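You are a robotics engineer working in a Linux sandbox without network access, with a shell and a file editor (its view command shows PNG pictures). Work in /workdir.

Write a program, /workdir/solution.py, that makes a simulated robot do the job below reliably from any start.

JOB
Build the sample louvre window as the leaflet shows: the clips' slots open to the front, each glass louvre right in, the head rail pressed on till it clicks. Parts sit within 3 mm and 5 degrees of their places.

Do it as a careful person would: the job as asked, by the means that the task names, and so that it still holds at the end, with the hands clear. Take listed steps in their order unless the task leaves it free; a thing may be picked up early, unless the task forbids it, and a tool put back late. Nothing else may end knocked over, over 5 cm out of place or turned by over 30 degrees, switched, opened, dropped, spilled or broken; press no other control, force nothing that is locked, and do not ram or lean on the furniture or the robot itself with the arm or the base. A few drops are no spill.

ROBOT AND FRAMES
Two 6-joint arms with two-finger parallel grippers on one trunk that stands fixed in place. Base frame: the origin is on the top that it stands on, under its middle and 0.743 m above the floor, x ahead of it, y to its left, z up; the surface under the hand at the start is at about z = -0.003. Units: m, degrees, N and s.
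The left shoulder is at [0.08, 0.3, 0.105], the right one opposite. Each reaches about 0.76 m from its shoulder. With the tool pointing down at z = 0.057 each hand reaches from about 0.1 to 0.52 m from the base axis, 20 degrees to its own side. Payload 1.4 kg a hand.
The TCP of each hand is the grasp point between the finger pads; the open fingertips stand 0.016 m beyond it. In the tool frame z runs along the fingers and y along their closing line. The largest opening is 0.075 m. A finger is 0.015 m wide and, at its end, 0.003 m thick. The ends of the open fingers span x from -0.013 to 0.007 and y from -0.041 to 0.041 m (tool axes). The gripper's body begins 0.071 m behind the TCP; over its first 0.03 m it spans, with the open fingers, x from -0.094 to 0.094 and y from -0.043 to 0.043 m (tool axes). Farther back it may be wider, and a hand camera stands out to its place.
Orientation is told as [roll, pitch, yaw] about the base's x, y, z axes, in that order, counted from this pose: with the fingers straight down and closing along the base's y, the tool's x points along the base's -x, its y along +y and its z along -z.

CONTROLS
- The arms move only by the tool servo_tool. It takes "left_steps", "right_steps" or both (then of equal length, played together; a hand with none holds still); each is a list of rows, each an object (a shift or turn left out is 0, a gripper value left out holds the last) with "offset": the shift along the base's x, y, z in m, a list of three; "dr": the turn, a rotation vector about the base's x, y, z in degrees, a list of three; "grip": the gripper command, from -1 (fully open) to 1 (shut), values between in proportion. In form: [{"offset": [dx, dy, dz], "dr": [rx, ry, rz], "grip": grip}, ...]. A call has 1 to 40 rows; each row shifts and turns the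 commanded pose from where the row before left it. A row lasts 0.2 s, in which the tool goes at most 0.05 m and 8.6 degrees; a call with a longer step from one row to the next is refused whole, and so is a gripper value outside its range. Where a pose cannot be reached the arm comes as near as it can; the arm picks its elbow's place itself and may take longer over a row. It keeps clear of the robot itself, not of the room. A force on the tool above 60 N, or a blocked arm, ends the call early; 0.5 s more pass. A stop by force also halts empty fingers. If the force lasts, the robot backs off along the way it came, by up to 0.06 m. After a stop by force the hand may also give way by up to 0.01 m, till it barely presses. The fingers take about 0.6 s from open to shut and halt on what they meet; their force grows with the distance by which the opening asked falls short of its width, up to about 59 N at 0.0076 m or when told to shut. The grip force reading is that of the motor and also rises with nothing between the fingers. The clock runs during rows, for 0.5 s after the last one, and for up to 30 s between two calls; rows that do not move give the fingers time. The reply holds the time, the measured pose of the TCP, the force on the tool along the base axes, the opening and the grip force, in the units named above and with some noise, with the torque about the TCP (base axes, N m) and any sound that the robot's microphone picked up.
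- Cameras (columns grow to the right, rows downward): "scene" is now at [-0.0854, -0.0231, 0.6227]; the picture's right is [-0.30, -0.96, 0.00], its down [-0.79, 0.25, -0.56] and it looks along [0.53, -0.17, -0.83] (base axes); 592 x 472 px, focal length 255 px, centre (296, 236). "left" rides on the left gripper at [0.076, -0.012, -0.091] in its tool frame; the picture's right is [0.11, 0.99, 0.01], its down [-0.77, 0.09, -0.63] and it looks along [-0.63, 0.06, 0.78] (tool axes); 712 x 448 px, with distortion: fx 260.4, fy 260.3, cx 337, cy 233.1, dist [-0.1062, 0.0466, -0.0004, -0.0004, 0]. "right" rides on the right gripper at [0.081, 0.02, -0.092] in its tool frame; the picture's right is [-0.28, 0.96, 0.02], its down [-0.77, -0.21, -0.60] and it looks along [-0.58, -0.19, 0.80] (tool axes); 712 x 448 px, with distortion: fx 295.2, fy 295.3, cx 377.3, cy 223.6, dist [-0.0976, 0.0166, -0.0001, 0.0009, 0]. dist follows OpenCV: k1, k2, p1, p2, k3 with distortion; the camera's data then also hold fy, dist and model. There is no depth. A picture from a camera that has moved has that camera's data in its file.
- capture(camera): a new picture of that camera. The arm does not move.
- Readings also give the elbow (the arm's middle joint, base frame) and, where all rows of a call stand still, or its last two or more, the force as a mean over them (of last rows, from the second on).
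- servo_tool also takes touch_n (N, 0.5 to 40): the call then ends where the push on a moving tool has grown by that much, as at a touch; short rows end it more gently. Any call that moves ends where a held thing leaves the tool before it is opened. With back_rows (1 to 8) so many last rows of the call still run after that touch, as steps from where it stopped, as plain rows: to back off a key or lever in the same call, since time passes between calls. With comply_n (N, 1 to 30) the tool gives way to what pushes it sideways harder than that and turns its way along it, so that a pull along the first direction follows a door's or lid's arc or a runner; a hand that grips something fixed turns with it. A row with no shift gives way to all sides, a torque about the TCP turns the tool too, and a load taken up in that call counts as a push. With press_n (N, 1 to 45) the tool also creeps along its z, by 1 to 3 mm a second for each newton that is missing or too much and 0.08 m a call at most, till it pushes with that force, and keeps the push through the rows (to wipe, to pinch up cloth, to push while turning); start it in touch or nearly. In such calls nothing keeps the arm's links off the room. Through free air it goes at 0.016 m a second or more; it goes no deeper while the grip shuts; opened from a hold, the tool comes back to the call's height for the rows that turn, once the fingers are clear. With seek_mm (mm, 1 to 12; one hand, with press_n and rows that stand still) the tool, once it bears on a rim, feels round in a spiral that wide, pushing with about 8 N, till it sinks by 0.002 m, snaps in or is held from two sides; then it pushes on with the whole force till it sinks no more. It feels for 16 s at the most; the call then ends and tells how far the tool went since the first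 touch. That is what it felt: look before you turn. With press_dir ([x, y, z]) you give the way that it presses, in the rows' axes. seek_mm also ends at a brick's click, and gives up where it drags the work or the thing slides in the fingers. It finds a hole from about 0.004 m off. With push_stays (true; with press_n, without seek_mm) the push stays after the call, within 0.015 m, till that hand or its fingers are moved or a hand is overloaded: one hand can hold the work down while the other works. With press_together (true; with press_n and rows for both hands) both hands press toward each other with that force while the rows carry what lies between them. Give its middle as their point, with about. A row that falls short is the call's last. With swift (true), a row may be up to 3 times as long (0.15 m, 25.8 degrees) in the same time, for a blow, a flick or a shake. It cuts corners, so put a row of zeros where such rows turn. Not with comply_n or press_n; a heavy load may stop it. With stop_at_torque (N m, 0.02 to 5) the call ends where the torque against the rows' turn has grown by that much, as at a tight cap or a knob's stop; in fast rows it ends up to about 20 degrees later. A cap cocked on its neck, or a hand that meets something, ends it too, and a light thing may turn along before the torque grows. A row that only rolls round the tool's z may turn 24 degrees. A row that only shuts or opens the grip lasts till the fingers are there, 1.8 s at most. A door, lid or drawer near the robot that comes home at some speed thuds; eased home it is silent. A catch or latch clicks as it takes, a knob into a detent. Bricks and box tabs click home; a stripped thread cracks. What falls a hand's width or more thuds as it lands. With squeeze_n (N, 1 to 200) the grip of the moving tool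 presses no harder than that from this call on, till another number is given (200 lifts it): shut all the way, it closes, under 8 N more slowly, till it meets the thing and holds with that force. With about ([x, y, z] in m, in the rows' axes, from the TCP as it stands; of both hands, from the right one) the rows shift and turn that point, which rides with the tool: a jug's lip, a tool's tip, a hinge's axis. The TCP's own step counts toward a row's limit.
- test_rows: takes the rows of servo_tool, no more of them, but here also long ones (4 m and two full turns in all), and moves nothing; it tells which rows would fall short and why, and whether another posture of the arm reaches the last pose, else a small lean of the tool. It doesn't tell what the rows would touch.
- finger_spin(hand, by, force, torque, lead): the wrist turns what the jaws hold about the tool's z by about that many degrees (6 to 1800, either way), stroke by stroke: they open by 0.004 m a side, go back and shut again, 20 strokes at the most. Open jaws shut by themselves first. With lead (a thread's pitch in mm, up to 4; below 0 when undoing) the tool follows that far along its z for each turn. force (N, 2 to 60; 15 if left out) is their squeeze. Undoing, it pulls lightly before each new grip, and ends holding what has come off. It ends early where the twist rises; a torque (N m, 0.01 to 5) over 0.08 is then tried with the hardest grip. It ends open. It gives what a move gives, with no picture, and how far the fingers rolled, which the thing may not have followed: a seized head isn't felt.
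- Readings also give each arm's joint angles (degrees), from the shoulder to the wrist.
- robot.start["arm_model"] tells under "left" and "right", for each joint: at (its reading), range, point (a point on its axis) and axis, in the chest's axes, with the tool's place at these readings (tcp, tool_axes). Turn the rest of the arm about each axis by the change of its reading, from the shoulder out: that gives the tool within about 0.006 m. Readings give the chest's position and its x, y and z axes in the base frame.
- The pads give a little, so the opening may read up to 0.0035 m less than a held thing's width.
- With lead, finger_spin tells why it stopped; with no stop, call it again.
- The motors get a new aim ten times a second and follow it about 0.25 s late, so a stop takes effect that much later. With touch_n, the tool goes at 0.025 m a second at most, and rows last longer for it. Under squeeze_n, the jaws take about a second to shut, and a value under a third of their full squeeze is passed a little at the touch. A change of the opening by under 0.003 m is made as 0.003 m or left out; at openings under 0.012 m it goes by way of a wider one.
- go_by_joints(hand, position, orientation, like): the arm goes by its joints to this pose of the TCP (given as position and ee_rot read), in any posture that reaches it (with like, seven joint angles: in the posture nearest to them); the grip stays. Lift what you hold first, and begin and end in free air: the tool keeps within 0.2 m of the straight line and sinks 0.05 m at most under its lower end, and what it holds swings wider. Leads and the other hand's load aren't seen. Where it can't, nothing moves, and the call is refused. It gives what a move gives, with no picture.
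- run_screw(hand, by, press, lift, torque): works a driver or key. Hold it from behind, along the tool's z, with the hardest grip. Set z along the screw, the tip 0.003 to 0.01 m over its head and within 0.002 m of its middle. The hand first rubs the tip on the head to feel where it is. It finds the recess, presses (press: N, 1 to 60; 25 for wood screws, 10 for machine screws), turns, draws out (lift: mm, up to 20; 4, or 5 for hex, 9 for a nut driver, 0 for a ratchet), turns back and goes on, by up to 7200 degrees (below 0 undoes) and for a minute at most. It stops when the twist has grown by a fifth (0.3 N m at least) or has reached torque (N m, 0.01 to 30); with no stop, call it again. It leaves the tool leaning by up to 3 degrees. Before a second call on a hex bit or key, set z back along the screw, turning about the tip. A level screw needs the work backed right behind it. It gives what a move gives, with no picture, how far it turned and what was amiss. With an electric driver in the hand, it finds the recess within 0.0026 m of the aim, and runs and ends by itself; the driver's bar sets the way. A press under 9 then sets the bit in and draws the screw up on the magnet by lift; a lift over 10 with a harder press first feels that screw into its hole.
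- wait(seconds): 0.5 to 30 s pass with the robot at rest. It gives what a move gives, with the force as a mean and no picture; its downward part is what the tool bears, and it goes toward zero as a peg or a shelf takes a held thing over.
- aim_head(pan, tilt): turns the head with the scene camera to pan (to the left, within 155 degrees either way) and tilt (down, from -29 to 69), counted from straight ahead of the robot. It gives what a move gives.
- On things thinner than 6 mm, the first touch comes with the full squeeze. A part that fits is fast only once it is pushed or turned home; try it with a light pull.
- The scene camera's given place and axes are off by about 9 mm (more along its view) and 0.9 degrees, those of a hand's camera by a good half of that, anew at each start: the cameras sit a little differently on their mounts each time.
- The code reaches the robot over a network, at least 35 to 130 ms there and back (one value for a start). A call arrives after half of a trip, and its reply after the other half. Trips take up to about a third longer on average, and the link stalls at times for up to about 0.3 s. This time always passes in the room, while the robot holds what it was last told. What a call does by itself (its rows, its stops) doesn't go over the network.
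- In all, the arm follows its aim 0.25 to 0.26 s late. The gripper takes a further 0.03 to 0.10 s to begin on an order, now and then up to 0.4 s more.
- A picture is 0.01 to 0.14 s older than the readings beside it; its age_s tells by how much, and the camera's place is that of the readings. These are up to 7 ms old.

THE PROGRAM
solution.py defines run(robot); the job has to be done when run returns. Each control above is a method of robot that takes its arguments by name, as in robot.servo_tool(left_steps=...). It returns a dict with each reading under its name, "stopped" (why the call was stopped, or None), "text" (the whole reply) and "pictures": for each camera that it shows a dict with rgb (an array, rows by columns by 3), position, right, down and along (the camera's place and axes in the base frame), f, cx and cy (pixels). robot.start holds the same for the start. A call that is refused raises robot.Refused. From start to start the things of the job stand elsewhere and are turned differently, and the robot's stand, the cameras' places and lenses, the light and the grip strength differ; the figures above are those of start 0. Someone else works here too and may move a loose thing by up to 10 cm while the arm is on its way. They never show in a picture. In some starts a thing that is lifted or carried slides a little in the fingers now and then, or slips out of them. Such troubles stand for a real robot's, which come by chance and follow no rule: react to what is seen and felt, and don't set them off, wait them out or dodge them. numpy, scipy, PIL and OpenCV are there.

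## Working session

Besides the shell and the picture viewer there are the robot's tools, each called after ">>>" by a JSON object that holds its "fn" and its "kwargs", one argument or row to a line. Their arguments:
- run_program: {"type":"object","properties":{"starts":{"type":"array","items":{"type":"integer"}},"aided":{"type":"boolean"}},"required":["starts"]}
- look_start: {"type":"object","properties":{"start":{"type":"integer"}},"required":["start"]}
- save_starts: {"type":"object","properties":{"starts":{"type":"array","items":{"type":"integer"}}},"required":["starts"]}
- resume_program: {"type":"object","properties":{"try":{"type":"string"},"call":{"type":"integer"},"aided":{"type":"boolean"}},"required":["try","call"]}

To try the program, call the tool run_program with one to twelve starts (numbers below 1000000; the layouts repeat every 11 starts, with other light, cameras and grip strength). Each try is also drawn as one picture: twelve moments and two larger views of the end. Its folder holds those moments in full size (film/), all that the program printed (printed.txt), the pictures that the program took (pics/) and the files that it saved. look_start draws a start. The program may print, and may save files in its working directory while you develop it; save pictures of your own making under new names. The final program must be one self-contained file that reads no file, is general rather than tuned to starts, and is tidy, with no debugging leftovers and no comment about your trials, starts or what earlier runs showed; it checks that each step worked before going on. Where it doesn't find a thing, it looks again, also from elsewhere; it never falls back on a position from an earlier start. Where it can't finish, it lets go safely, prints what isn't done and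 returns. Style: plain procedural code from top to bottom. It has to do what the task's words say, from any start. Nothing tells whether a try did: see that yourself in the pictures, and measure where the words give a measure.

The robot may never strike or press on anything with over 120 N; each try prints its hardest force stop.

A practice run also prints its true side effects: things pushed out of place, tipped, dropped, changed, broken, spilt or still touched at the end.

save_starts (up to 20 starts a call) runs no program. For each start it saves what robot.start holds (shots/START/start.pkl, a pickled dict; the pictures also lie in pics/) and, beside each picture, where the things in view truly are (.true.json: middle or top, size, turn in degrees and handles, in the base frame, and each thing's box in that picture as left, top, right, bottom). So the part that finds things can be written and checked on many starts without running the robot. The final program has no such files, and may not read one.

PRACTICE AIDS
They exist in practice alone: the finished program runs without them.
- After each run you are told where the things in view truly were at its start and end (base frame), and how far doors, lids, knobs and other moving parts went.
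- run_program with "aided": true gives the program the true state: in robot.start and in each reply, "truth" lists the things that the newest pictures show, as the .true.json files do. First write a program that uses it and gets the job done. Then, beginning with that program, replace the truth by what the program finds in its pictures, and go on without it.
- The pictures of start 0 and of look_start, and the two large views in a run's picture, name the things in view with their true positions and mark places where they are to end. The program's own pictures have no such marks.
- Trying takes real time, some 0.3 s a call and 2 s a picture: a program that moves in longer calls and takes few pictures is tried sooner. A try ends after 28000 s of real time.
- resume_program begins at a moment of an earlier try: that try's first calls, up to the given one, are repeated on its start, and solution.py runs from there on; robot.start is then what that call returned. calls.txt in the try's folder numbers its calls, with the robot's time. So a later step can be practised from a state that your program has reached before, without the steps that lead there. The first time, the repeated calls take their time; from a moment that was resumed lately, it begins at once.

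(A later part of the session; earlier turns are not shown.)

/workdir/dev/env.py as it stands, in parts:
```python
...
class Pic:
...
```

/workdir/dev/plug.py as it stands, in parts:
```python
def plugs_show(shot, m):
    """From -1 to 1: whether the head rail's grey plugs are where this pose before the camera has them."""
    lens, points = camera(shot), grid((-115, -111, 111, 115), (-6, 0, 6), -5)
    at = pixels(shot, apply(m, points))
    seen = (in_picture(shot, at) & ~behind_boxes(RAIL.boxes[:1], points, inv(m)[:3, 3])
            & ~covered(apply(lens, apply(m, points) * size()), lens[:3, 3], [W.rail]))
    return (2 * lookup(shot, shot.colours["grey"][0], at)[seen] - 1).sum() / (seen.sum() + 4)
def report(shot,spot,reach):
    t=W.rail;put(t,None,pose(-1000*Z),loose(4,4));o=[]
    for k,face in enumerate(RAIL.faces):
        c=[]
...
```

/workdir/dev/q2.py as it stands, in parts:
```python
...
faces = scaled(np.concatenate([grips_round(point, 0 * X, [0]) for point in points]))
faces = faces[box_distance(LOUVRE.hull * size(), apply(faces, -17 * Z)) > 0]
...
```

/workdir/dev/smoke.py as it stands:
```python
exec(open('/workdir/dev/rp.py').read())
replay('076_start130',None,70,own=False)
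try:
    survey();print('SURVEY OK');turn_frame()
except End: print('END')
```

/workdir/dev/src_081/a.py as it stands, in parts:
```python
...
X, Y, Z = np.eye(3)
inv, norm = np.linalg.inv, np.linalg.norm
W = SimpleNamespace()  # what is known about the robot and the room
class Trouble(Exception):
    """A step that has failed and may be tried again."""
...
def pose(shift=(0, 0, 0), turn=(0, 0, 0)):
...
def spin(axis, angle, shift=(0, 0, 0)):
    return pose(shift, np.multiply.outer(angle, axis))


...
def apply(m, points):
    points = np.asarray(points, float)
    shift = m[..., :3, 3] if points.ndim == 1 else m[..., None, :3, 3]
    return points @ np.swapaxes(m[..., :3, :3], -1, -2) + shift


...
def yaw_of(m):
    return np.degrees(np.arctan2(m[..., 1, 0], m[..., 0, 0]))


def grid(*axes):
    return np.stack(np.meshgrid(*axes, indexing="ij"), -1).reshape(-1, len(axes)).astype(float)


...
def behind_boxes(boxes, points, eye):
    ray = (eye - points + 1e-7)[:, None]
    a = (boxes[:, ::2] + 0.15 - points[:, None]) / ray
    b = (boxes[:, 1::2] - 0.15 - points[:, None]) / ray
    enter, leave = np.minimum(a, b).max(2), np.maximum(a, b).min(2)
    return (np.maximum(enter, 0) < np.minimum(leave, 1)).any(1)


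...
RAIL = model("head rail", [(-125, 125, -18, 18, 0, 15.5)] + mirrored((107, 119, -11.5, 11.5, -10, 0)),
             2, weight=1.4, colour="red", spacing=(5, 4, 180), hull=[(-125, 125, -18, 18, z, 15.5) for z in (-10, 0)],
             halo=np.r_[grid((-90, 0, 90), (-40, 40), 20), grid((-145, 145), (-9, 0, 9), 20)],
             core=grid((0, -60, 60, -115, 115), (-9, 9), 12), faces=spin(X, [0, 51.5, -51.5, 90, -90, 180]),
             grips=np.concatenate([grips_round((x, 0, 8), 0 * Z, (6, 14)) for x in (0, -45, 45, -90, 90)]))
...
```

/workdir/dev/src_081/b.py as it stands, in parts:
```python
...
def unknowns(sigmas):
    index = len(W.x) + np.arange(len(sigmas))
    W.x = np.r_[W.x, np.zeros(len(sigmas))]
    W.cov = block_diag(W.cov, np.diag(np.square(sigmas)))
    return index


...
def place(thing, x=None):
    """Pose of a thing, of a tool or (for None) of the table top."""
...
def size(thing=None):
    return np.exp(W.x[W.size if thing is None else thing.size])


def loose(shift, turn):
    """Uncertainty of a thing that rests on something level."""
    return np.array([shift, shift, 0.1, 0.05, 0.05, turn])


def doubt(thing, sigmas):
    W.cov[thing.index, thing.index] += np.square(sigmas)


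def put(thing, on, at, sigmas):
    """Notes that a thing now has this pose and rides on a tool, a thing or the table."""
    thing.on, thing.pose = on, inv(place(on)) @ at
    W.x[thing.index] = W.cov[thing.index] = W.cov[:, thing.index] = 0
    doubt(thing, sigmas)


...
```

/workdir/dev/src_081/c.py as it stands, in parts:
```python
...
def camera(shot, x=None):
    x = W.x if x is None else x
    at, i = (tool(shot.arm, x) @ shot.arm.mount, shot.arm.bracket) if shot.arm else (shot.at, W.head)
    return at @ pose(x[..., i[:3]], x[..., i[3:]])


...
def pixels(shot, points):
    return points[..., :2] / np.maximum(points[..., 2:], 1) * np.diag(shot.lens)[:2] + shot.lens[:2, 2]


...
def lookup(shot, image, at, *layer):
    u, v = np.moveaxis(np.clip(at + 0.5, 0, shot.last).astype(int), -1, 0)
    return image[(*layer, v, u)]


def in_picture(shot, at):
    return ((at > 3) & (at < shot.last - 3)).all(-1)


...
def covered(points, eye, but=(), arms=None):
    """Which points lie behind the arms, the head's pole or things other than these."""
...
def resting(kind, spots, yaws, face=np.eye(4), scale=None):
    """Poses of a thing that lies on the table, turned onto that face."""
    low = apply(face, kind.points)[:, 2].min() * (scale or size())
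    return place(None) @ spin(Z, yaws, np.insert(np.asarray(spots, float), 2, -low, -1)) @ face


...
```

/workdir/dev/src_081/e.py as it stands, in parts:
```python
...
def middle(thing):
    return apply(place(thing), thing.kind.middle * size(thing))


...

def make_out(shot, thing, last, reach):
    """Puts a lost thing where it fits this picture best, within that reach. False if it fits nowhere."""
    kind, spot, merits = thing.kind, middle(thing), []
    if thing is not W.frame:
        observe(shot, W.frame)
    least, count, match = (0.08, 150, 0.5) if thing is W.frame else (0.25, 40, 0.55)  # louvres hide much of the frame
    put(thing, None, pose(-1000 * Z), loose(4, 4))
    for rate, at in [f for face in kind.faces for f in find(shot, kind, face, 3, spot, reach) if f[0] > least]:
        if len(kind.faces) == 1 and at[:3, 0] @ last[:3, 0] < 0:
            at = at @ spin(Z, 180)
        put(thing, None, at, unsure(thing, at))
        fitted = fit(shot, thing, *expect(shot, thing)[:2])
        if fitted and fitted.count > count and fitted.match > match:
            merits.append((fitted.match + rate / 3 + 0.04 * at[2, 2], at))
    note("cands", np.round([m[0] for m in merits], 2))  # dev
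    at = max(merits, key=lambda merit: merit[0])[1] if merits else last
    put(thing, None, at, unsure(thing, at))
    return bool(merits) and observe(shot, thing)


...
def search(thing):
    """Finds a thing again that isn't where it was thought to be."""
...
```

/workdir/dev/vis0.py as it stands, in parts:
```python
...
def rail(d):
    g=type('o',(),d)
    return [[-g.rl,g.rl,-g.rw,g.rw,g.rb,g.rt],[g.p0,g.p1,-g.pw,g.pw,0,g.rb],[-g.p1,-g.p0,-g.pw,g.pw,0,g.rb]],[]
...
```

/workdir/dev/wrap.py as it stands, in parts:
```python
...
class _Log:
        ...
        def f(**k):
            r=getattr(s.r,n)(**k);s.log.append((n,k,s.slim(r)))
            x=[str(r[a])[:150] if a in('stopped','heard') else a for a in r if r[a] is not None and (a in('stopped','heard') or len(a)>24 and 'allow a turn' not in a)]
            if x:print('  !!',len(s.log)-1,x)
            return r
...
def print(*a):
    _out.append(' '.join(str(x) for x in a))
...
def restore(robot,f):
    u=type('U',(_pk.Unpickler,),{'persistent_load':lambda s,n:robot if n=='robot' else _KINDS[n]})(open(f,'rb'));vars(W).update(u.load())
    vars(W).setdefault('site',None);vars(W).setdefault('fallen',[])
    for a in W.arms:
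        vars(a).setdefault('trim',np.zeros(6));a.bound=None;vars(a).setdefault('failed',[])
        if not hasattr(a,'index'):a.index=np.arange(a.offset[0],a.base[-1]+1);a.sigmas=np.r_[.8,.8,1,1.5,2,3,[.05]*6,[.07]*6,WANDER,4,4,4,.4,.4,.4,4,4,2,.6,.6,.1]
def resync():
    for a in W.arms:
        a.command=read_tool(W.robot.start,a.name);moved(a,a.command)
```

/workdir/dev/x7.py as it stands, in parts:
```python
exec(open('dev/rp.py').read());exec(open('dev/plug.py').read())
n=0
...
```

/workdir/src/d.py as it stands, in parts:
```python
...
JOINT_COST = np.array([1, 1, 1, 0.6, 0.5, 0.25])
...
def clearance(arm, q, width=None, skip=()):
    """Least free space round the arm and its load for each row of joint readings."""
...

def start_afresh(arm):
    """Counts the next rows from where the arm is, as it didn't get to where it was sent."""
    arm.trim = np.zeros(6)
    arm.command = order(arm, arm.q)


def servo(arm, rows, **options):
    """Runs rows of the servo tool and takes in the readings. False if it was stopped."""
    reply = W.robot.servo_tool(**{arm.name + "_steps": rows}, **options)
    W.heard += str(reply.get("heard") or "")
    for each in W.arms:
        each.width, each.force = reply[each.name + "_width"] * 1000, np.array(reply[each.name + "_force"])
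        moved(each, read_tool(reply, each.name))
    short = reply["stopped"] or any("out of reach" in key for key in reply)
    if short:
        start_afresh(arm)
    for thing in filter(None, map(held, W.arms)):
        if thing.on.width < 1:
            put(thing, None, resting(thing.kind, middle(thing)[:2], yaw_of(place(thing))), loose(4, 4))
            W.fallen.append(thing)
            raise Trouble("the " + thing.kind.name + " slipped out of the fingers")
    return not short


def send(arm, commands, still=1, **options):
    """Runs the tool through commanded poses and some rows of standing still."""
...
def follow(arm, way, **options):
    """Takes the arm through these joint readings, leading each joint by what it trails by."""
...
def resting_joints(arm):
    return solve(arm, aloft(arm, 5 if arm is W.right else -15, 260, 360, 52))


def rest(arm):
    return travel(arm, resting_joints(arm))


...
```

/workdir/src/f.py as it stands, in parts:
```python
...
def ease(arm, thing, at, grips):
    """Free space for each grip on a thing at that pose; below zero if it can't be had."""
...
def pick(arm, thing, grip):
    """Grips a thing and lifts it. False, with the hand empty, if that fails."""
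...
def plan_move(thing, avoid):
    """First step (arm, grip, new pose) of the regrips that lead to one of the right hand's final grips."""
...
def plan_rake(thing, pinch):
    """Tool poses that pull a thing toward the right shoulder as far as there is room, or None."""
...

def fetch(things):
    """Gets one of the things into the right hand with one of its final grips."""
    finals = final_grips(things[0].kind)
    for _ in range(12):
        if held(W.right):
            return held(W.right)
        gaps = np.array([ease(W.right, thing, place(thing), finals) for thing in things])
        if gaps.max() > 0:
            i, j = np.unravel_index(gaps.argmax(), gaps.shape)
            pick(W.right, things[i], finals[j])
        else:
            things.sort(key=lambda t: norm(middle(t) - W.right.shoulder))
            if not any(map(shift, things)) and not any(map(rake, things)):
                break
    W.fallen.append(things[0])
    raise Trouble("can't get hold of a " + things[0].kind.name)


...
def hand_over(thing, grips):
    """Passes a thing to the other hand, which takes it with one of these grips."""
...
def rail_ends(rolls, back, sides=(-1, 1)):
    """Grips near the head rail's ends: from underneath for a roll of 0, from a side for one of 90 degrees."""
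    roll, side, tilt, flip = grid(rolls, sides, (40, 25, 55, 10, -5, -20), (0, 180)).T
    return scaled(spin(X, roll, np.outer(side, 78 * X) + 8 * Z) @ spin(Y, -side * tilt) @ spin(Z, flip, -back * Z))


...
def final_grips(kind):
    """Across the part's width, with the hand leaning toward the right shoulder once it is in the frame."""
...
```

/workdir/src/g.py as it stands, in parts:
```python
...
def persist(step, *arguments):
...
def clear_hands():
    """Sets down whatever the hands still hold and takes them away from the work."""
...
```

```bash
cd /workdir && python - <<'E'
import sys;sys.path.insert(0,'dev');from ed import *
sub('e','''def make_out(shot, thing, last, reach):''','''def plugs_show(shot, m):
    """From -1 to 1: whether the head rail's grey plugs are where this pose before the camera has them."""
    lens, points = camera(shot), grid((-115, -111, 111, 115), (-6, 0, 6), -5)
    at = pixels(shot, apply(m, points))
    seen = (in_picture(shot, at) & ~behind_boxes(RAIL.boxes[:1], points, inv(m)[:3, 3])
            & ~covered(apply(lens, apply(m, points) * size()), lens[:3, 3], [W.rail]))
    return (2 * lookup(shot, shot.colours["grey"][0], at)[seen] - 1).sum() / (seen.sum() + 4)


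def make_out(shot, thing, last, reach):''','''        if fitted and fitted.count > count and fitted.match > match:
            merits.append((fitted.match + rate / 3 + 0.04 * at[2, 2], at))
''','''        plugs = plugs_show(shot, fitted.pose) if fitted and kind is RAIL else 0  # its edges are alike on any face
        if fitted and fitted.count > count and fitted.match > match and plugs > -0.5:
            merits.append((fitted.match + rate / 3 + plugs / 2 + 0.04 * at[2, 2], at))
''')
sub('f','''def fetch(things):
    """Gets one of the things into the right hand with one of its final grips."""''','''def fetch(things, remedies=(shift, rake)):
    """Gets one of the things into the right hand with one of its final grips, if need be by these remedies."""''',
'''            if not any(map(shift, things)) and not any(map(rake, things)):''','''            if not any(remedy(thing) for remedy in remedies for thing in things):''')
fn('f','''
def turn_over(rail):
    """Takes a fallen head rail by an end and passes it on till the right hand has its top. False if it can't."""
    for arm, ends in itertools.product(W.arms, (rail_ends(0, 15), rail_ends((90, -90), 14), rail_ends((90, -90), 23))):
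        gaps = ease(arm, rail, place(rail), ends)
        if rail.on is None and place(rail)[2, 2] < 0.9 and gaps.max() > 0:
            pick(arm, rail, ends[np.minimum(gaps, 3).argmax()])
    if rail.on is W.right and abs(inv(rail.pose)[0, 3]) > 25:
        hand_over(rail, rail_ends(0, 10, -np.sign(inv(rail.pose)[0, 3])))
    if rail.on is W.left:
        hand_over(rail, final_grips(RAIL))
    if rail.on is W.left:
        raise Trouble("the right hand missed the head rail")
    return rail.on is W.right


def take_rail():
    turn_over(W.rail)
    return fetch([W.rail], (turn_over, shift, rake))
''')
E
cat > dev/x9.py <<'E'
# planning-only walk through take_rail for many rail poses
exec(open('dev/rp.py').read())
note=lambda *a:0
def step(t):
    up=place(t)[2,2]>.9
    if ease(W.right,t,place(t),final_grips(RAIL)).max()>0:return 'P'
    if not up:
        for arm,ends in itertools.product(W.arms,(rail_ends(0,15),rail_ends((90,-90),14),rail_ends((90,-90),23))):
            if ease(arm,t,place(t),ends).max()>0:return 'H'+arm.name[0]
    mv=plan_move(t,())
    if mv:
        arm,g,at=mv;put(t,None,at,loose(3,3));return 's%s(%d,%d,%d)'%(arm.name[0],*at[:2,3],yaw_of(at))
    w=plan_rake(t,False) if norm(middle(t)-W.right.shoulder)>460 else None
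    if w is None:return 'X(%d,%d,%d)'%(*middle(t)[:2],yaw_of(place(t)))
    tips=apply(w,15*Z);at=place(t);x=apply(inv(at),tips[0])[0];piv=apply(at,(-np.sign(x)*113*size(),0,0))
    a0=np.arctan2(*(apply(at,(x,0,0))-piv)[1::-1]);turn=0
    for p in tips[1:]:
        if norm((p-piv)[:2])>240*size():break
        d=(np.degrees(np.arctan2(*(p-piv)[1::-1])-np.arctan2(*(tips[0]-piv)[1::-1]))+180)%360-180;turn=np.sign(d)*max(abs(d)-8,0)
    put(t,None,spin(Z,turn,piv)@pose(-piv)@at,loose(3,3));return 'r%d'%turn
for r in sys.argv[1:]:
    rng=np.random.default_rng(1)
    for k in (0,0,0,0,1,2,3,5,5):
        restore(Pic(),f'runs/{r}/ck_G3.pkl');t=W.rail
        for a in W.arms:a.q=resting_joints(a)
        at=resting(RAIL,middle(t)[:2]+rng.uniform((-70,-60),(0,30)),yaw_of(place(t))+rng.uniform(-45,20),RAIL.faces[k]);put(t,None,at,loose(3,3));o=[]
        while len(o)<6 and not(o and o[-1][0] in 'PHX'):o.append(step(t))
        print(r[9:],k,*o,flush=True)
E
export OMP_NUM_THREADS=1 OPENBLAS_NUM_THREADS=1; time (ls runs | grep '^080_' | timeout 560 xargs -P2 -n1 python dev/x9.py > dev/x9.txt 2>&1); sort -s -k1,1 dev/x9.txt | awk '{k=$1;$1="";a[k]=a[k] " ;" $0}END{for(k in a)print k,a[k]}' | sort
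```

```text
150  ; 0 sl(560,-200,100) sr(560,-280,80) P ; 0 r23 P ; 0 r18 P ; 0 r-42 r-30 P ; 1 Hr ; 2 r-40 r-46 r0 r0 r0 r0 ; 3 Hr ; 5 Hr ; 5 r19 Hr
151  ; 0 r-19 sr(580,-300,0) P ; 0 r-37 sr(580,-300,0) P ; 0 r58 P ; 0 r-41 P ; 1 Hr ; 2 r-37 r-10 r0 r0 r0 r0 ; 3 r-54 Hr ; 5 r43 Hr ; 5 r-45 Hr
152  ; 0 sl(200,-20,140) P ; 0 sl(200,-20,140) P ; 0 sl(200,-20,140) P ; 0 sr(600,-240,180) P ; 1 Hl ; 2 Hl ; 3 Hr ; 5 r9 r5 Hr ; 5 r46 r0 r0 r0 r0 r0
153  ; 0 r-21 sr(620,-220,0) P ; 0 r-49 P ; 0 r-45 sr(620,-220,0) P ; 0 r-45 P ; 1 Hr ; 2 r-42 r-2 r-20 Hr ; 3 r-48 Hr ; 5 r-45 r-35 Hr ; 5 r-50 Hr
154  ; 0 P ; 0 r53 P ; 0 P ; 0 P ; 1 Hr ; 2 r-51 Hr ; 3 Hr ; 5 Hr ; 5 r-23 Hr
155  ; 0 r-10 sr(580,-260,0) P ; 0 r-20 r-10 sr(580,-260,0) P ; 0 r-48 P ; 0 r-24 sr(580,-260,0) P ; 1 Hr ; 2 r-20 r-10 r-1 r-1 r-4 Hr ; 3 r-42 Hr ; 5 r-49 Hr ; 5 r-25 r-10 r-1 r0 r0 r0
156  ; 0 sl(520,-200,100) P ; 0 r-52 P ; 0 sr(540,-260,-160) P ; 0 P ; 1 Hr ; 2 r-52 r0 r0 r0 r0 r0 ; 3 r-19 r-47 Hr ; 5 r-50 Hr ; 5 r-53 r-38 Hr
157  ; 0 r-38 sr(580,-260,19) P ; 0 r19 r28 P ; 0 r15 r14 P ; 0 sl(540,-200,100) P ; 1 Hr ; 2 r-43 r-45 Hr ; 3 r-42 r-40 Hr ; 5 Hr ; 5 r28 Hr
158  ; 0 sr(560,-320,-59) P ; 0 r44 P ; 0 r-48 P ; 0 r-46 P ; 1 Hr ; 2 r49 r0 r0 r0 r0 r0 ; 3 r41 Hr ; 5 r-44 Hr ; 5 r-48 Hr
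159  ; 0 sl(200,-20,59) P ; 0 sl(200,-20,100) P ; 0 sl(200,-20,59) P ; 0 sl(200,-20,59) P ; 1 Hl ; 2 Hl ; 3 Hl ; 5 Hr ; 5 r11 r0 r0 r0 r0 r0
160  ; 0 r-2 r-10 P ; 0 r48 P ; 0 r53 P ; 0 P ; 1 Hr ; 2 r51 Hr ; 3 Hr ; 5 Hr ; 5 r-45 Hr
real	5m38.203s
user	10m5.643s
sys	0m3.961s
```

```bash
cd /workdir && python - <<'E'
import glob
for s,ns in(162,(564,576,591)),(172,(590,603)):
    C=[l.split() for l in open(f'runs/081_start{s}/calls.txt')]
    c=[int(l[0]) for l in C if l[-1]=='capture'];fs=sorted(int(f.split('/')[-1].split('_')[0]) for f in glob.glob(f'runs/081_start{s}/pics/*.png'))
    D=dict(zip(fs[::-1],c[::-1]));print(s,[(n,D[n]) for n in ns])
E
cat > dev/t5.py <<'E'


def run(robot):
    restore(robot, '/workdir/runs/082_start162/ck_G3.pkl')
    resync()
    for arm in W.arms:
        send(arm, [], still=1)
    put(W.rail, None, resting(RAIL, (620, -220), 80), loose(9, 9))
    doubt(W.frame, loose(8, 4))
    search(W.rail)
    search(W.frame)
    rest(W.left)
    persist(fit_rail)
    persist(press_rail_home)
    print("The window is built.")
    clear_hands()
E
cat dev/mk.sh; sh dev/mk.sh dev/t5.py
```

```text
162 [(564, 514), (576, 526), (591, 540)]
172 [(590, 541), (603, 553)]
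cat src/*.py "$@" dev/wrap.py > solution.py
```

>>> {"fn": "resume_program", "kwargs": {
  "try": "081_start162",
  "call": 525
}}

```text
start 162: the program ran to its end; ended at 1271 s after 129 calls; force stops 0; side effects: none; picture: runs/083_start162/film.png
truly, at the start (base frame, m): louvre frame middle [0.423, -0.032, 0.093], turned -107.0 degrees; left blade clip middle [0.493, -0.299, 0.016], turned 116.0 degrees; right blade clip middle [0.112, -0.078, 0.016], turned 112.0 degrees; glass louvre middle [0.257, 0.225, 0.038], turned 126.0 degrees; left blade clip middle [0.336, 0.094, 0.016], turned -19.0 degrees; right blade clip middle [0.575, -0.398, 0.016], turned -39.0 degrees; glass louvre middle [0.228, 0.204, 0.038], turned 126.0 degrees; left blade clip middle [0.129, 0.109, 0.016], turned -28.0 degrees; right blade clip middle [0.176, -0.123, 0.016], turned -159.0 degrees; glass louvre middle [0.198, 0.183, 0.038], turned 126.0 degrees; left blade clip middle [0.612, -0.275, 0.016], turned 152.0 degrees; right blade clip middle [0.523, -0.243, 0.016], turned -29.0 degrees; glass louvre middle [0.169, 0.162, 0.038], turned 126.0 degrees; head rail middle [0.712, -0.199, 0.009], turned 121.0 degrees; blade stand middle [0.213, 0.194, 0.009], turned 126.0 degrees; leaflet middle [0.449, -0.53, 0.122], turned 142.0 degrees
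truly, at the end (base frame, m): louvre frame middle [0.377, -0.146, 0.093], turned -153.0 degrees; left blade clip middle [0.465, -0.102, 0.122], turned -153.0 degrees; right blade clip middle [0.29, -0.19, 0.084], turned -153.0 degrees; glass louvre middle [0.372, -0.133, 0.052], turned -153.0 degrees; left blade clip middle [0.465, -0.102, 0.16], turned -153.0 degrees; right blade clip middle [0.289, -0.19, 0.16], turned -154.0 degrees; glass louvre middle [0.372, -0.133, 0.089], turned -153.0 degrees; left blade clip middle [0.465, -0.102, 0.084], turned -153.0 degrees; right blade clip middle [0.29, -0.19, 0.046], turned -154.0 degrees; glass louvre middle [0.372, -0.133, 0.127], turned -154.0 degrees; left blade clip middle [0.465, -0.102, 0.046], turned -153.0 degrees; right blade clip middle [0.289, -0.19, 0.122], turned -154.0 degrees; glass louvre middle [0.372, -0.133, 0.165], turned -154.0 degrees; head rail middle [0.377, -0.146, 0.192], turned -153.0 degrees; blade stand middle [0.213, 0.194, 0.009], turned 126.0 degrees; leaflet middle [0.449, -0.53, 0.122], turned 142.0 degrees
```

```bash
cd /workdir && grep -v '^   #' runs/083_start162/out.txt | cut -c1-130 | head -70; cat > dev/t5.py <<'E'


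def run(robot):
    restore(robot, '/workdir/runs/082_start164/ck_G3.pkl')
    persist(fit_rail)
    persist(press_rail_home)
    print("The window is built.")
    clear_hands()
E
sh dev/mk.sh dev/t5.py
```

```text
  @2 search head rail [ 620.   -220.     11.61]
  @3 cands []
  @4 cands []
  @6 cands [0.8  0.89 1.23]
  @8 cands [1.39 1.31]
  @8 found [ 649.04 -225.69   11.6 ] [-101.29 -148.78   -0.01]
  @8 search frame [ 379.88 -145.59   95.2 ]
  @9 cands []
  @10 cands []
  @13 cands [0.89 0.8 ]
  @15 cands [0.88]
  @15 found [ 380.99 -149.18   95.24] [   0.03    0.02 -153.72]
  @16 rake head rail False [ 648.7  -225.24   11.56] 14 [-96.22  24.   -21.35] [  3.14  61.25  41.12  38.18  88.07 -62.39]
  @24 search head rail [ 533.33 -211.56   11.66]
  @25 cands []
  @26 cands [1.31]
  @28 cands [0.68 1.38]
  @28 found [ 638.7  -228.09   11.57] [-107.72 -144.21    0.  ]
  @28 rake head rail False [ 638.7  -228.09   11.57] 14 [-94.27  25.05 -21.78] [-5.39 64.97 32.39 46.87 83.75 50.54]
  @38 search head rail [ 522.81 -243.11   11.59]
  @39 cands []
  @40 cands [0.76 0.76]
  @42 cands [1.39 1.31]
  @42 found [ 584.64 -234.54   11.56] [-136.46 -117.38   -0.01]
  @47 picked head rail 33.7 [ 0.77  0.84  0.16 -0.1   0.15  0.27]
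  @49 grip [ 1.18  0.05 -0.76  0.43 -0.07 -0.54]
  @52 off right [-0.45 -1.69  3.05 -3.71 -0.13 -0.32] [-0.15  0.64 -1.53  0.19  0.32 -0.06]
  @52 hand_over right [380.44 -16.7  356.  ] [ 54.05 -13.66  90.96  28.9  150.07  71.43] [-40.16 -17.35 147.89 -60.4   95.03  51.7
  @66 off right [-0.04 -1.25  2.76 -1.29 -0.29  0.18] [-0.17 -0.11 -0.63 -0.58  0.15  0.04]
  @70 off left [-0.37  0.18  0.41 -3.14  0.16 -0.78] [-0.61  0.73 -0.42 -0.69 -0.15 -0.53]
  @70 hand_over left [340.97 -26.16 352.36] [-23.88 -21.52 119.56  -0.05 140.68 -78.37] [ 59.51 -27.59 139.2  -36.55 138.67  86.88
  @95 nearest [ 0.04  0.65 -0.72 -0.05  0.2   0.04]
  @98 proud head rail [ 0.18 -1.47 -4.39 -0.03  0.85 -0.15]
  @101 pressed 12 [-0.1  0.6 10.3] [-1.55 -1.13 -3.16 -0.45  0.47  0.28]
  @106 seated head rail [ 0.   -0.32  0.84 -0.93 -0.13  0.17]
  @106 own 308 0.9
  !! 117 ['snap']
  @117 pressed 24 [-0.9 -1.  19.5] [-2.51 -0.29 -2.65 -0.18  0.82  0.02]
  @123 seated head rail [-1.   -1.03  1.99  6.61  0.01  0.57]
  @126 seated head rail [ 0.02 -0.42  1.55 -0.66 -0.11 -0.08]
  @126 own 311 0.87
The window is built.
cpu 42 real 293 calls 130
```

>>> {"fn": "resume_program", "kwargs": {
  "try": "082_start164",
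  "call": 636
}}

```text
start 164: the program ran to its end; ended at 1434 s after 98 calls; force stops 0; side effects: none; picture: runs/084_start164/film.png
truly, at the start (base frame, m): louvre frame middle [0.426, -0.134, 0.099], turned 63.0 degrees; left blade clip middle [0.666, -0.35, 0.016], turned -27.0 degrees; right blade clip middle [0.703, -0.272, 0.016], turned -43.0 degrees; glass louvre middle [0.374, 0.205, 0.039], turned 157.0 degrees; left blade clip middle [0.243, 0.011, 0.016], turned -24.0 degrees; right blade clip middle [0.178, 0.122, 0.016], turned 0.0 degrees; glass louvre middle [0.359, 0.169, 0.039], turned 157.0 degrees; left blade clip middle [0.064, -0.09, 0.016], turned 166.0 degrees; right blade clip middle [0.626, -0.221, 0.016], turned 28.0 degrees; glass louvre middle [0.343, 0.133, 0.039], turned 157.0 degrees; left blade clip middle [0.249, -0.111, 0.016], turned -171.0 degrees; right blade clip middle [0.565, -0.303, 0.016], turned 152.0 degrees; glass louvre middle [0.328, 0.097, 0.039], turned 157.0 degrees; head rail middle [0.751, -0.153, 0.008], turned 112.0 degrees; blade stand middle [0.351, 0.151, 0.009], turned 157.0 degrees; leaflet middle [0.568, -0.527, 0.127], turned 134.0 degrees
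truly, at the end (base frame, m): louvre frame middle [0.33, -0.145, 0.099], turned -152.0 degrees; left blade clip middle [0.424, -0.096, 0.171], turned -152.0 degrees; right blade clip middle [0.237, -0.194, 0.171], turned -153.0 degrees; glass louvre middle [0.323, -0.132, 0.177], turned -152.0 degrees; left blade clip middle [0.424, -0.096, 0.13], turned -152.0 degrees; right blade clip middle [0.236, -0.195, 0.089], turned -152.0 degrees; glass louvre middle [0.324, -0.131, 0.054], turned -152.0 degrees; left blade clip middle [0.424, -0.096, 0.089], turned -152.0 degrees; right blade clip middle [0.237, -0.194, 0.13], turned -154.0 degrees; glass louvre middle [0.324, -0.131, 0.095], turned -152.0 degrees; left blade clip middle [0.424, -0.095, 0.049], turned -152.0 degrees; right blade clip middle [0.237, -0.194, 0.049], turned -152.0 degrees; glass louvre middle [0.324, -0.131, 0.136], turned -152.0 degrees; head rail middle [0.33, -0.145, 0.206], turned 28.0 degrees; blade stand middle [0.351, 0.15, 0.009], turned 157.0 degrees; leaflet middle [0.568, -0.527, 0.127], turned 134.0 degrees
```

```bash
cd /workdir && grep -v '^   #' runs/084_start164/out.txt | cut -c1-130 | grep -v cands | head -50
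```

```text
  @0 rake head rail False [ 746.42 -145.95    9.57] 14 [-96.07 -21.2   20.77] [ 3.6  78.86 31.32  0.21 98.81 60.92]
  @10 search head rail [ 632.2  -171.61    9.57]
  @14 found [ 635.32 -172.94   10.11] [ 0.01 -0.02 72.11]
  @14 shift head rail 92 right [ 635.32 -172.94   10.11] [ 360. -300.] 40.0
  @21 picked head rail 36.7 [ 0.45 -0.17  0.71  0.01  0.07  0.06]
  @23 grip [-0.28 -0.13 -1.38  0.19  0.52 -0.07]
  @36 picked head rail 36.3 [-1.68 -0.67  0.25 -0.35 -0.02 -0.12]
  !! 37 ['stopped in row 6 (right hand): the held thing left the tool; the commanded pose is now the measured one', 'stopped in ro
Trying again: the head rail slipped out of the fingers
  @39 search frame [ 325.09 -142.52  100.49]
  @42 off left [ 0.76  0.15 -1.71  2.7   0.64  1.66] [-0.28  0.56 -1.21  0.97 -0.25  0.66]
  @48 found [ 323.73 -143.78  100.49] [  -0.     -0.   -151.93]
  @48 search head rail [ 364.75 -301.94   10.04]
  @51 found [ 359.35 -298.27    9.98] [ 0.    0.01 42.25]
  @59 picked head rail 36.3 [ 0.32 -0.54 -0.67  0.02 -0.45 -0.14]
  @61 grip [-0.32  0.02  0.59 -0.11 -0.42  0.2 ]
  @71 nearest [ 0.2   0.3  -0.78 -0.12 -0.16  0.02]
  @74 proud head rail [ 0.51 -1.   -5.05 -0.01  0.23 -0.4 ]
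  @77 pressed 12 [-1.2  0.1 10.2] [-0.29 -1.96 -3.45 -0.98  0.24 -0.19]
  @82 seated head rail [-0.01  0.06  0.38  0.1  -0.05  0.28]
  @82 own 183 0.86
  !! 89 ['snap']
  @89 pressed 8 [1.1 0.6 6.7] [ 0.07 -0.54  0.66  0.12 -0.27 -0.19]
  @95 seated head rail [ 0.12 -0.29  0.97 -0.57 -0.03  0.14]
  @95 own 230 0.75
The window is built.
cpu 43 real 275 calls 99
```

```bash
cd /workdir && cat runs/0[5-8]*/out.txt | grep '!!' | sed 's/[0-9.]\+/N/g' | cut -c1-200 | sort | uniq -c | sort -rn | head -24; grep -c afresh runs/0[78]*/out.txt | grep -v ':0'; grep -B6 -A3 leant runs/064_start81/out.txt | cut -c1-140
```

```text
     58   !! N ['snap']
     23   !! N ['thud']
      6   !! N ['the right upper arm leant on something, up to N N']
      4   !! N ['stopped in row N (right hand): the held thing left the tool; the commanded pose is now the measured one', 'stopped in row N (right hand)']
      4   !! N ['right hand out of reach, approached as far as the arm can']
      3   !! N ['right hand out of reach, approached as far as the arm can', 'the right upper arm leant on something, up to N N']
      2   !! N ['stopped in row N (left hand): the held thing left the tool; the commanded pose is now the measured one', 'stopped in row N (left hand)']
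runs/071_start113/out.txt:1
runs/082_start164/out.txt:5
  @482 seated left clip [-0.   -0.34  0.04 -0.31  0.08 -1.07]
  @482 own 39 0.53
  @483 CHECKPOINT L2
  @483 shift right clip 147 right [ 545.48 -464.23   21.92] [ 460. -340.] -80.00000000000003
   #486 r right c147 m0.76 n217 s1
  @489 picked right clip 46.0 [-0.4   0.97 -2.25  0.17  0.23 -0.27]
  !! 490 ['the right upper arm leant on something, up to 4 N']
   #491 r right c147 m0.87 n239 s0
  @491 grip [ 1.77 -0.13  1.61  0.35 -0.13  0.3 ]
   #493 r right c147 m0.85 n238 s1
```

```bash
cd /workdir && python - <<'E'
import sys;sys.path.insert(0,'dev');from ed import *
sub('d','''    short = reply["stopped"] or any("out of reach" in key for key in reply)
''','''    arm.leant = any("leant on" in key for key in reply)
    short = reply["stopped"] or any("out of reach" in key for key in reply)
''','''        start_afresh(arm)
    return False
''','''        start_afresh(arm)
        if arm.leant:
            follow(arm, steps[norm((steps - arm.q) * JOINT_COST, axis=1).argmin()::-1])
            raise Trouble("the " + arm.name + " arm met something on its way")
    return False
''')
E
cat > dev/t5.py <<'E'


def run(robot):
    restore(robot, '/workdir/runs/082_start164/ck_G3.pkl')
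    g = globals(); keep = dict(route=route, roomy=roomy, free_spots=free_spots)
    def bad(arm, goal, gap):
        if clearance(arm, goal[None])[0] < -15:
            g.update(keep)
            return np.array([arm.q, goal])
        return keep['route'](arm, goal, gap)
    g.update(route=bad, roomy=lambda t, p, a=(): p, free_spots=lambda t, a: [np.array([120., 0])])
    persist(fit_rail)
    persist(press_rail_home)
    print("The window is built.")
    clear_hands()
E
sh dev/mk.sh dev/t5.py; grep -n "SimpleNamespace(name=name\|failed=" -A3 src/b.py | head
```

```text
(no output)
```

>>> {"fn": "resume_program", "kwargs": {
  "try": "082_start164",
  "call": 636
}}

```text
start 164: the program ran to its end; ended at 1549 s after 157 calls; force stops 0; side effects: none; picture: runs/085_start164/film.png
truly, at the start (base frame, m): louvre frame middle [0.426, -0.134, 0.099], turned 63.0 degrees; left blade clip middle [0.666, -0.35, 0.016], turned -27.0 degrees; right blade clip middle [0.703, -0.272, 0.016], turned -43.0 degrees; glass louvre middle [0.374, 0.205, 0.039], turned 157.0 degrees; left blade clip middle [0.243, 0.011, 0.016], turned -24.0 degrees; right blade clip middle [0.178, 0.122, 0.016], turned 0.0 degrees; glass louvre middle [0.359, 0.169, 0.039], turned 157.0 degrees; left blade clip middle [0.064, -0.09, 0.016], turned 166.0 degrees; right blade clip middle [0.626, -0.221, 0.016], turned 28.0 degrees; glass louvre middle [0.343, 0.133, 0.039], turned 157.0 degrees; left blade clip middle [0.249, -0.111, 0.016], turned -171.0 degrees; right blade clip middle [0.565, -0.303, 0.016], turned 152.0 degrees; glass louvre middle [0.328, 0.097, 0.039], turned 157.0 degrees; head rail middle [0.751, -0.153, 0.008], turned 112.0 degrees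; blade stand middle [0.351, 0.151, 0.009], turned 157.0 degrees; leaflet middle [0.568, -0.527, 0.127], turned 134.0 degrees
truly, at the end (base frame, m): louvre frame middle [0.342, -0.176, 0.099], turned -154.0 degrees; left blade clip middle [0.438, -0.13, 0.171], turned -154.0 degrees; right blade clip middle [0.247, -0.223, 0.171], turned -154.0 degrees; glass louvre middle [0.335, -0.163, 0.177], turned -154.0 degrees; left blade clip middle [0.437, -0.13, 0.13], turned -154.0 degrees; right blade clip middle [0.247, -0.223, 0.089], turned -154.0 degrees; glass louvre middle [0.335, -0.163, 0.054], turned -154.0 degrees; left blade clip middle [0.437, -0.13, 0.089], turned -154.0 degrees; right blade clip middle [0.247, -0.223, 0.13], turned -154.0 degrees; glass louvre middle [0.335, -0.163, 0.095], turned -154.0 degrees; left blade clip middle [0.437, -0.13, 0.049], turned -154.0 degrees; right blade clip middle [0.247, -0.223, 0.049], turned -154.0 degrees; glass louvre middle [0.335, -0.163, 0.136], turned -154.0 degrees; head rail middle [0.342, -0.176, 0.206], turned 26.0 degrees; blade stand middle [0.348, 0.154, 0.009], turned 155.0 degrees; leaflet middle [0.568, -0.53, 0.127], turned 135.0 degrees
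```

```bash
cd /workdir && python dev/s.py 085 | cut -c1-1200; grep -n "leant" src/*.py; sed -n '/^def new_arm/,/^def /p' src/b.py | head -40
```

```text
085_start164 r Sh@10 F@18 s <!! 26 ['the right upper arm leant on something, up to 17 N']> <afresh right [ 1.16 0.33 5.76 16.98 0.68 -8.19]> !27 <Trying again: the right arm met something on its way> Sf@30 !34 <afresh right [-39.98 -51.11 -5.56 10.93 28.35 -50.33]> !35 <afresh right [-39.77 -50.32 -6.08 11.14 28. -50.52]> F@38 !40 <afresh right [-24.69 -11.04 27.41 -22.47 -7.85 56.31]> <!! 41 ['stopped in row 11 (right hand): the arm was blocked (upper arm on something outside); the commanded po> <afresh right [ 4.57 -0.34 6.45 -4.94 5.34 43.22]> <Trying again: the right arm met something on its way> Sf@45 <afresh right [ 0.51 2.52 -3.47 4.37 6.02 -6.38]> F@53 !55 <afresh right [ 1.31 1.45 29.59 -29. -6.98 39.45]> d Sf@83 F@90 s . p12 <!! 148 ['snap']> p20 <The window is built.> <cpu 60 real 684 calls 158>
src/d.py:66:    arm.leant = any("leant on" in key for key in reply)
src/d.py:200:        if arm.leant:
def new_arm(name, side):
    start = W.robot.start
    at, first = read_tool(start, name), len(W.x)
    arm = SimpleNamespace(
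        name=name, shoulder=np.array([60, 300 * side, 105.0]), command=at, flank=np.zeros(6), trim=np.zeros(6),
        width=start[name + "_width"] * 1000, mount=inv(at) @ read_camera(start["pictures"][name]),
        offset=unknowns([0.8, 0.8, 1, 1.5, 2, 3]), sag=unknowns([0.05] * 6),
        play=unknowns([0.07] * 6), wander=unknowns(WANDER), bracket=unknowns([4] * 3 + [0.4] * 3),
        base=unknowns([4, 4, 2, 0.6, 0.6, 0.1]))
    arm.q, arm.bound, arm.failed, arm.index = angles(arm, at), None, [], np.arange(first, len(W.x))
    arm.sigmas = np.sqrt(W.cov[arm.index, arm.index])
    return arm


def begin(robot):
```

```bash
cd /workdir && python - <<'E'
import sys;sys.path.insert(0,'dev');from ed import *
sub('b','''        base=unknowns([4, 4, 2, 0.6, 0.6, 0.1]))''','''        base=unknowns([4, 4, 2, 0.6, 0.6, 0.1]), leant=False)''')
E
sh dev/mk.sh dev/t0.py && python dev/smoke.py 2>&1 | grep -i "SURVEY OK\|Error" | cut -c1-150
```

```text
SURVEY OK
    survey();print('SURVEY OK');turn_frame()
AssertionError: (42, 'servo_tool', 'servo_tool')
```

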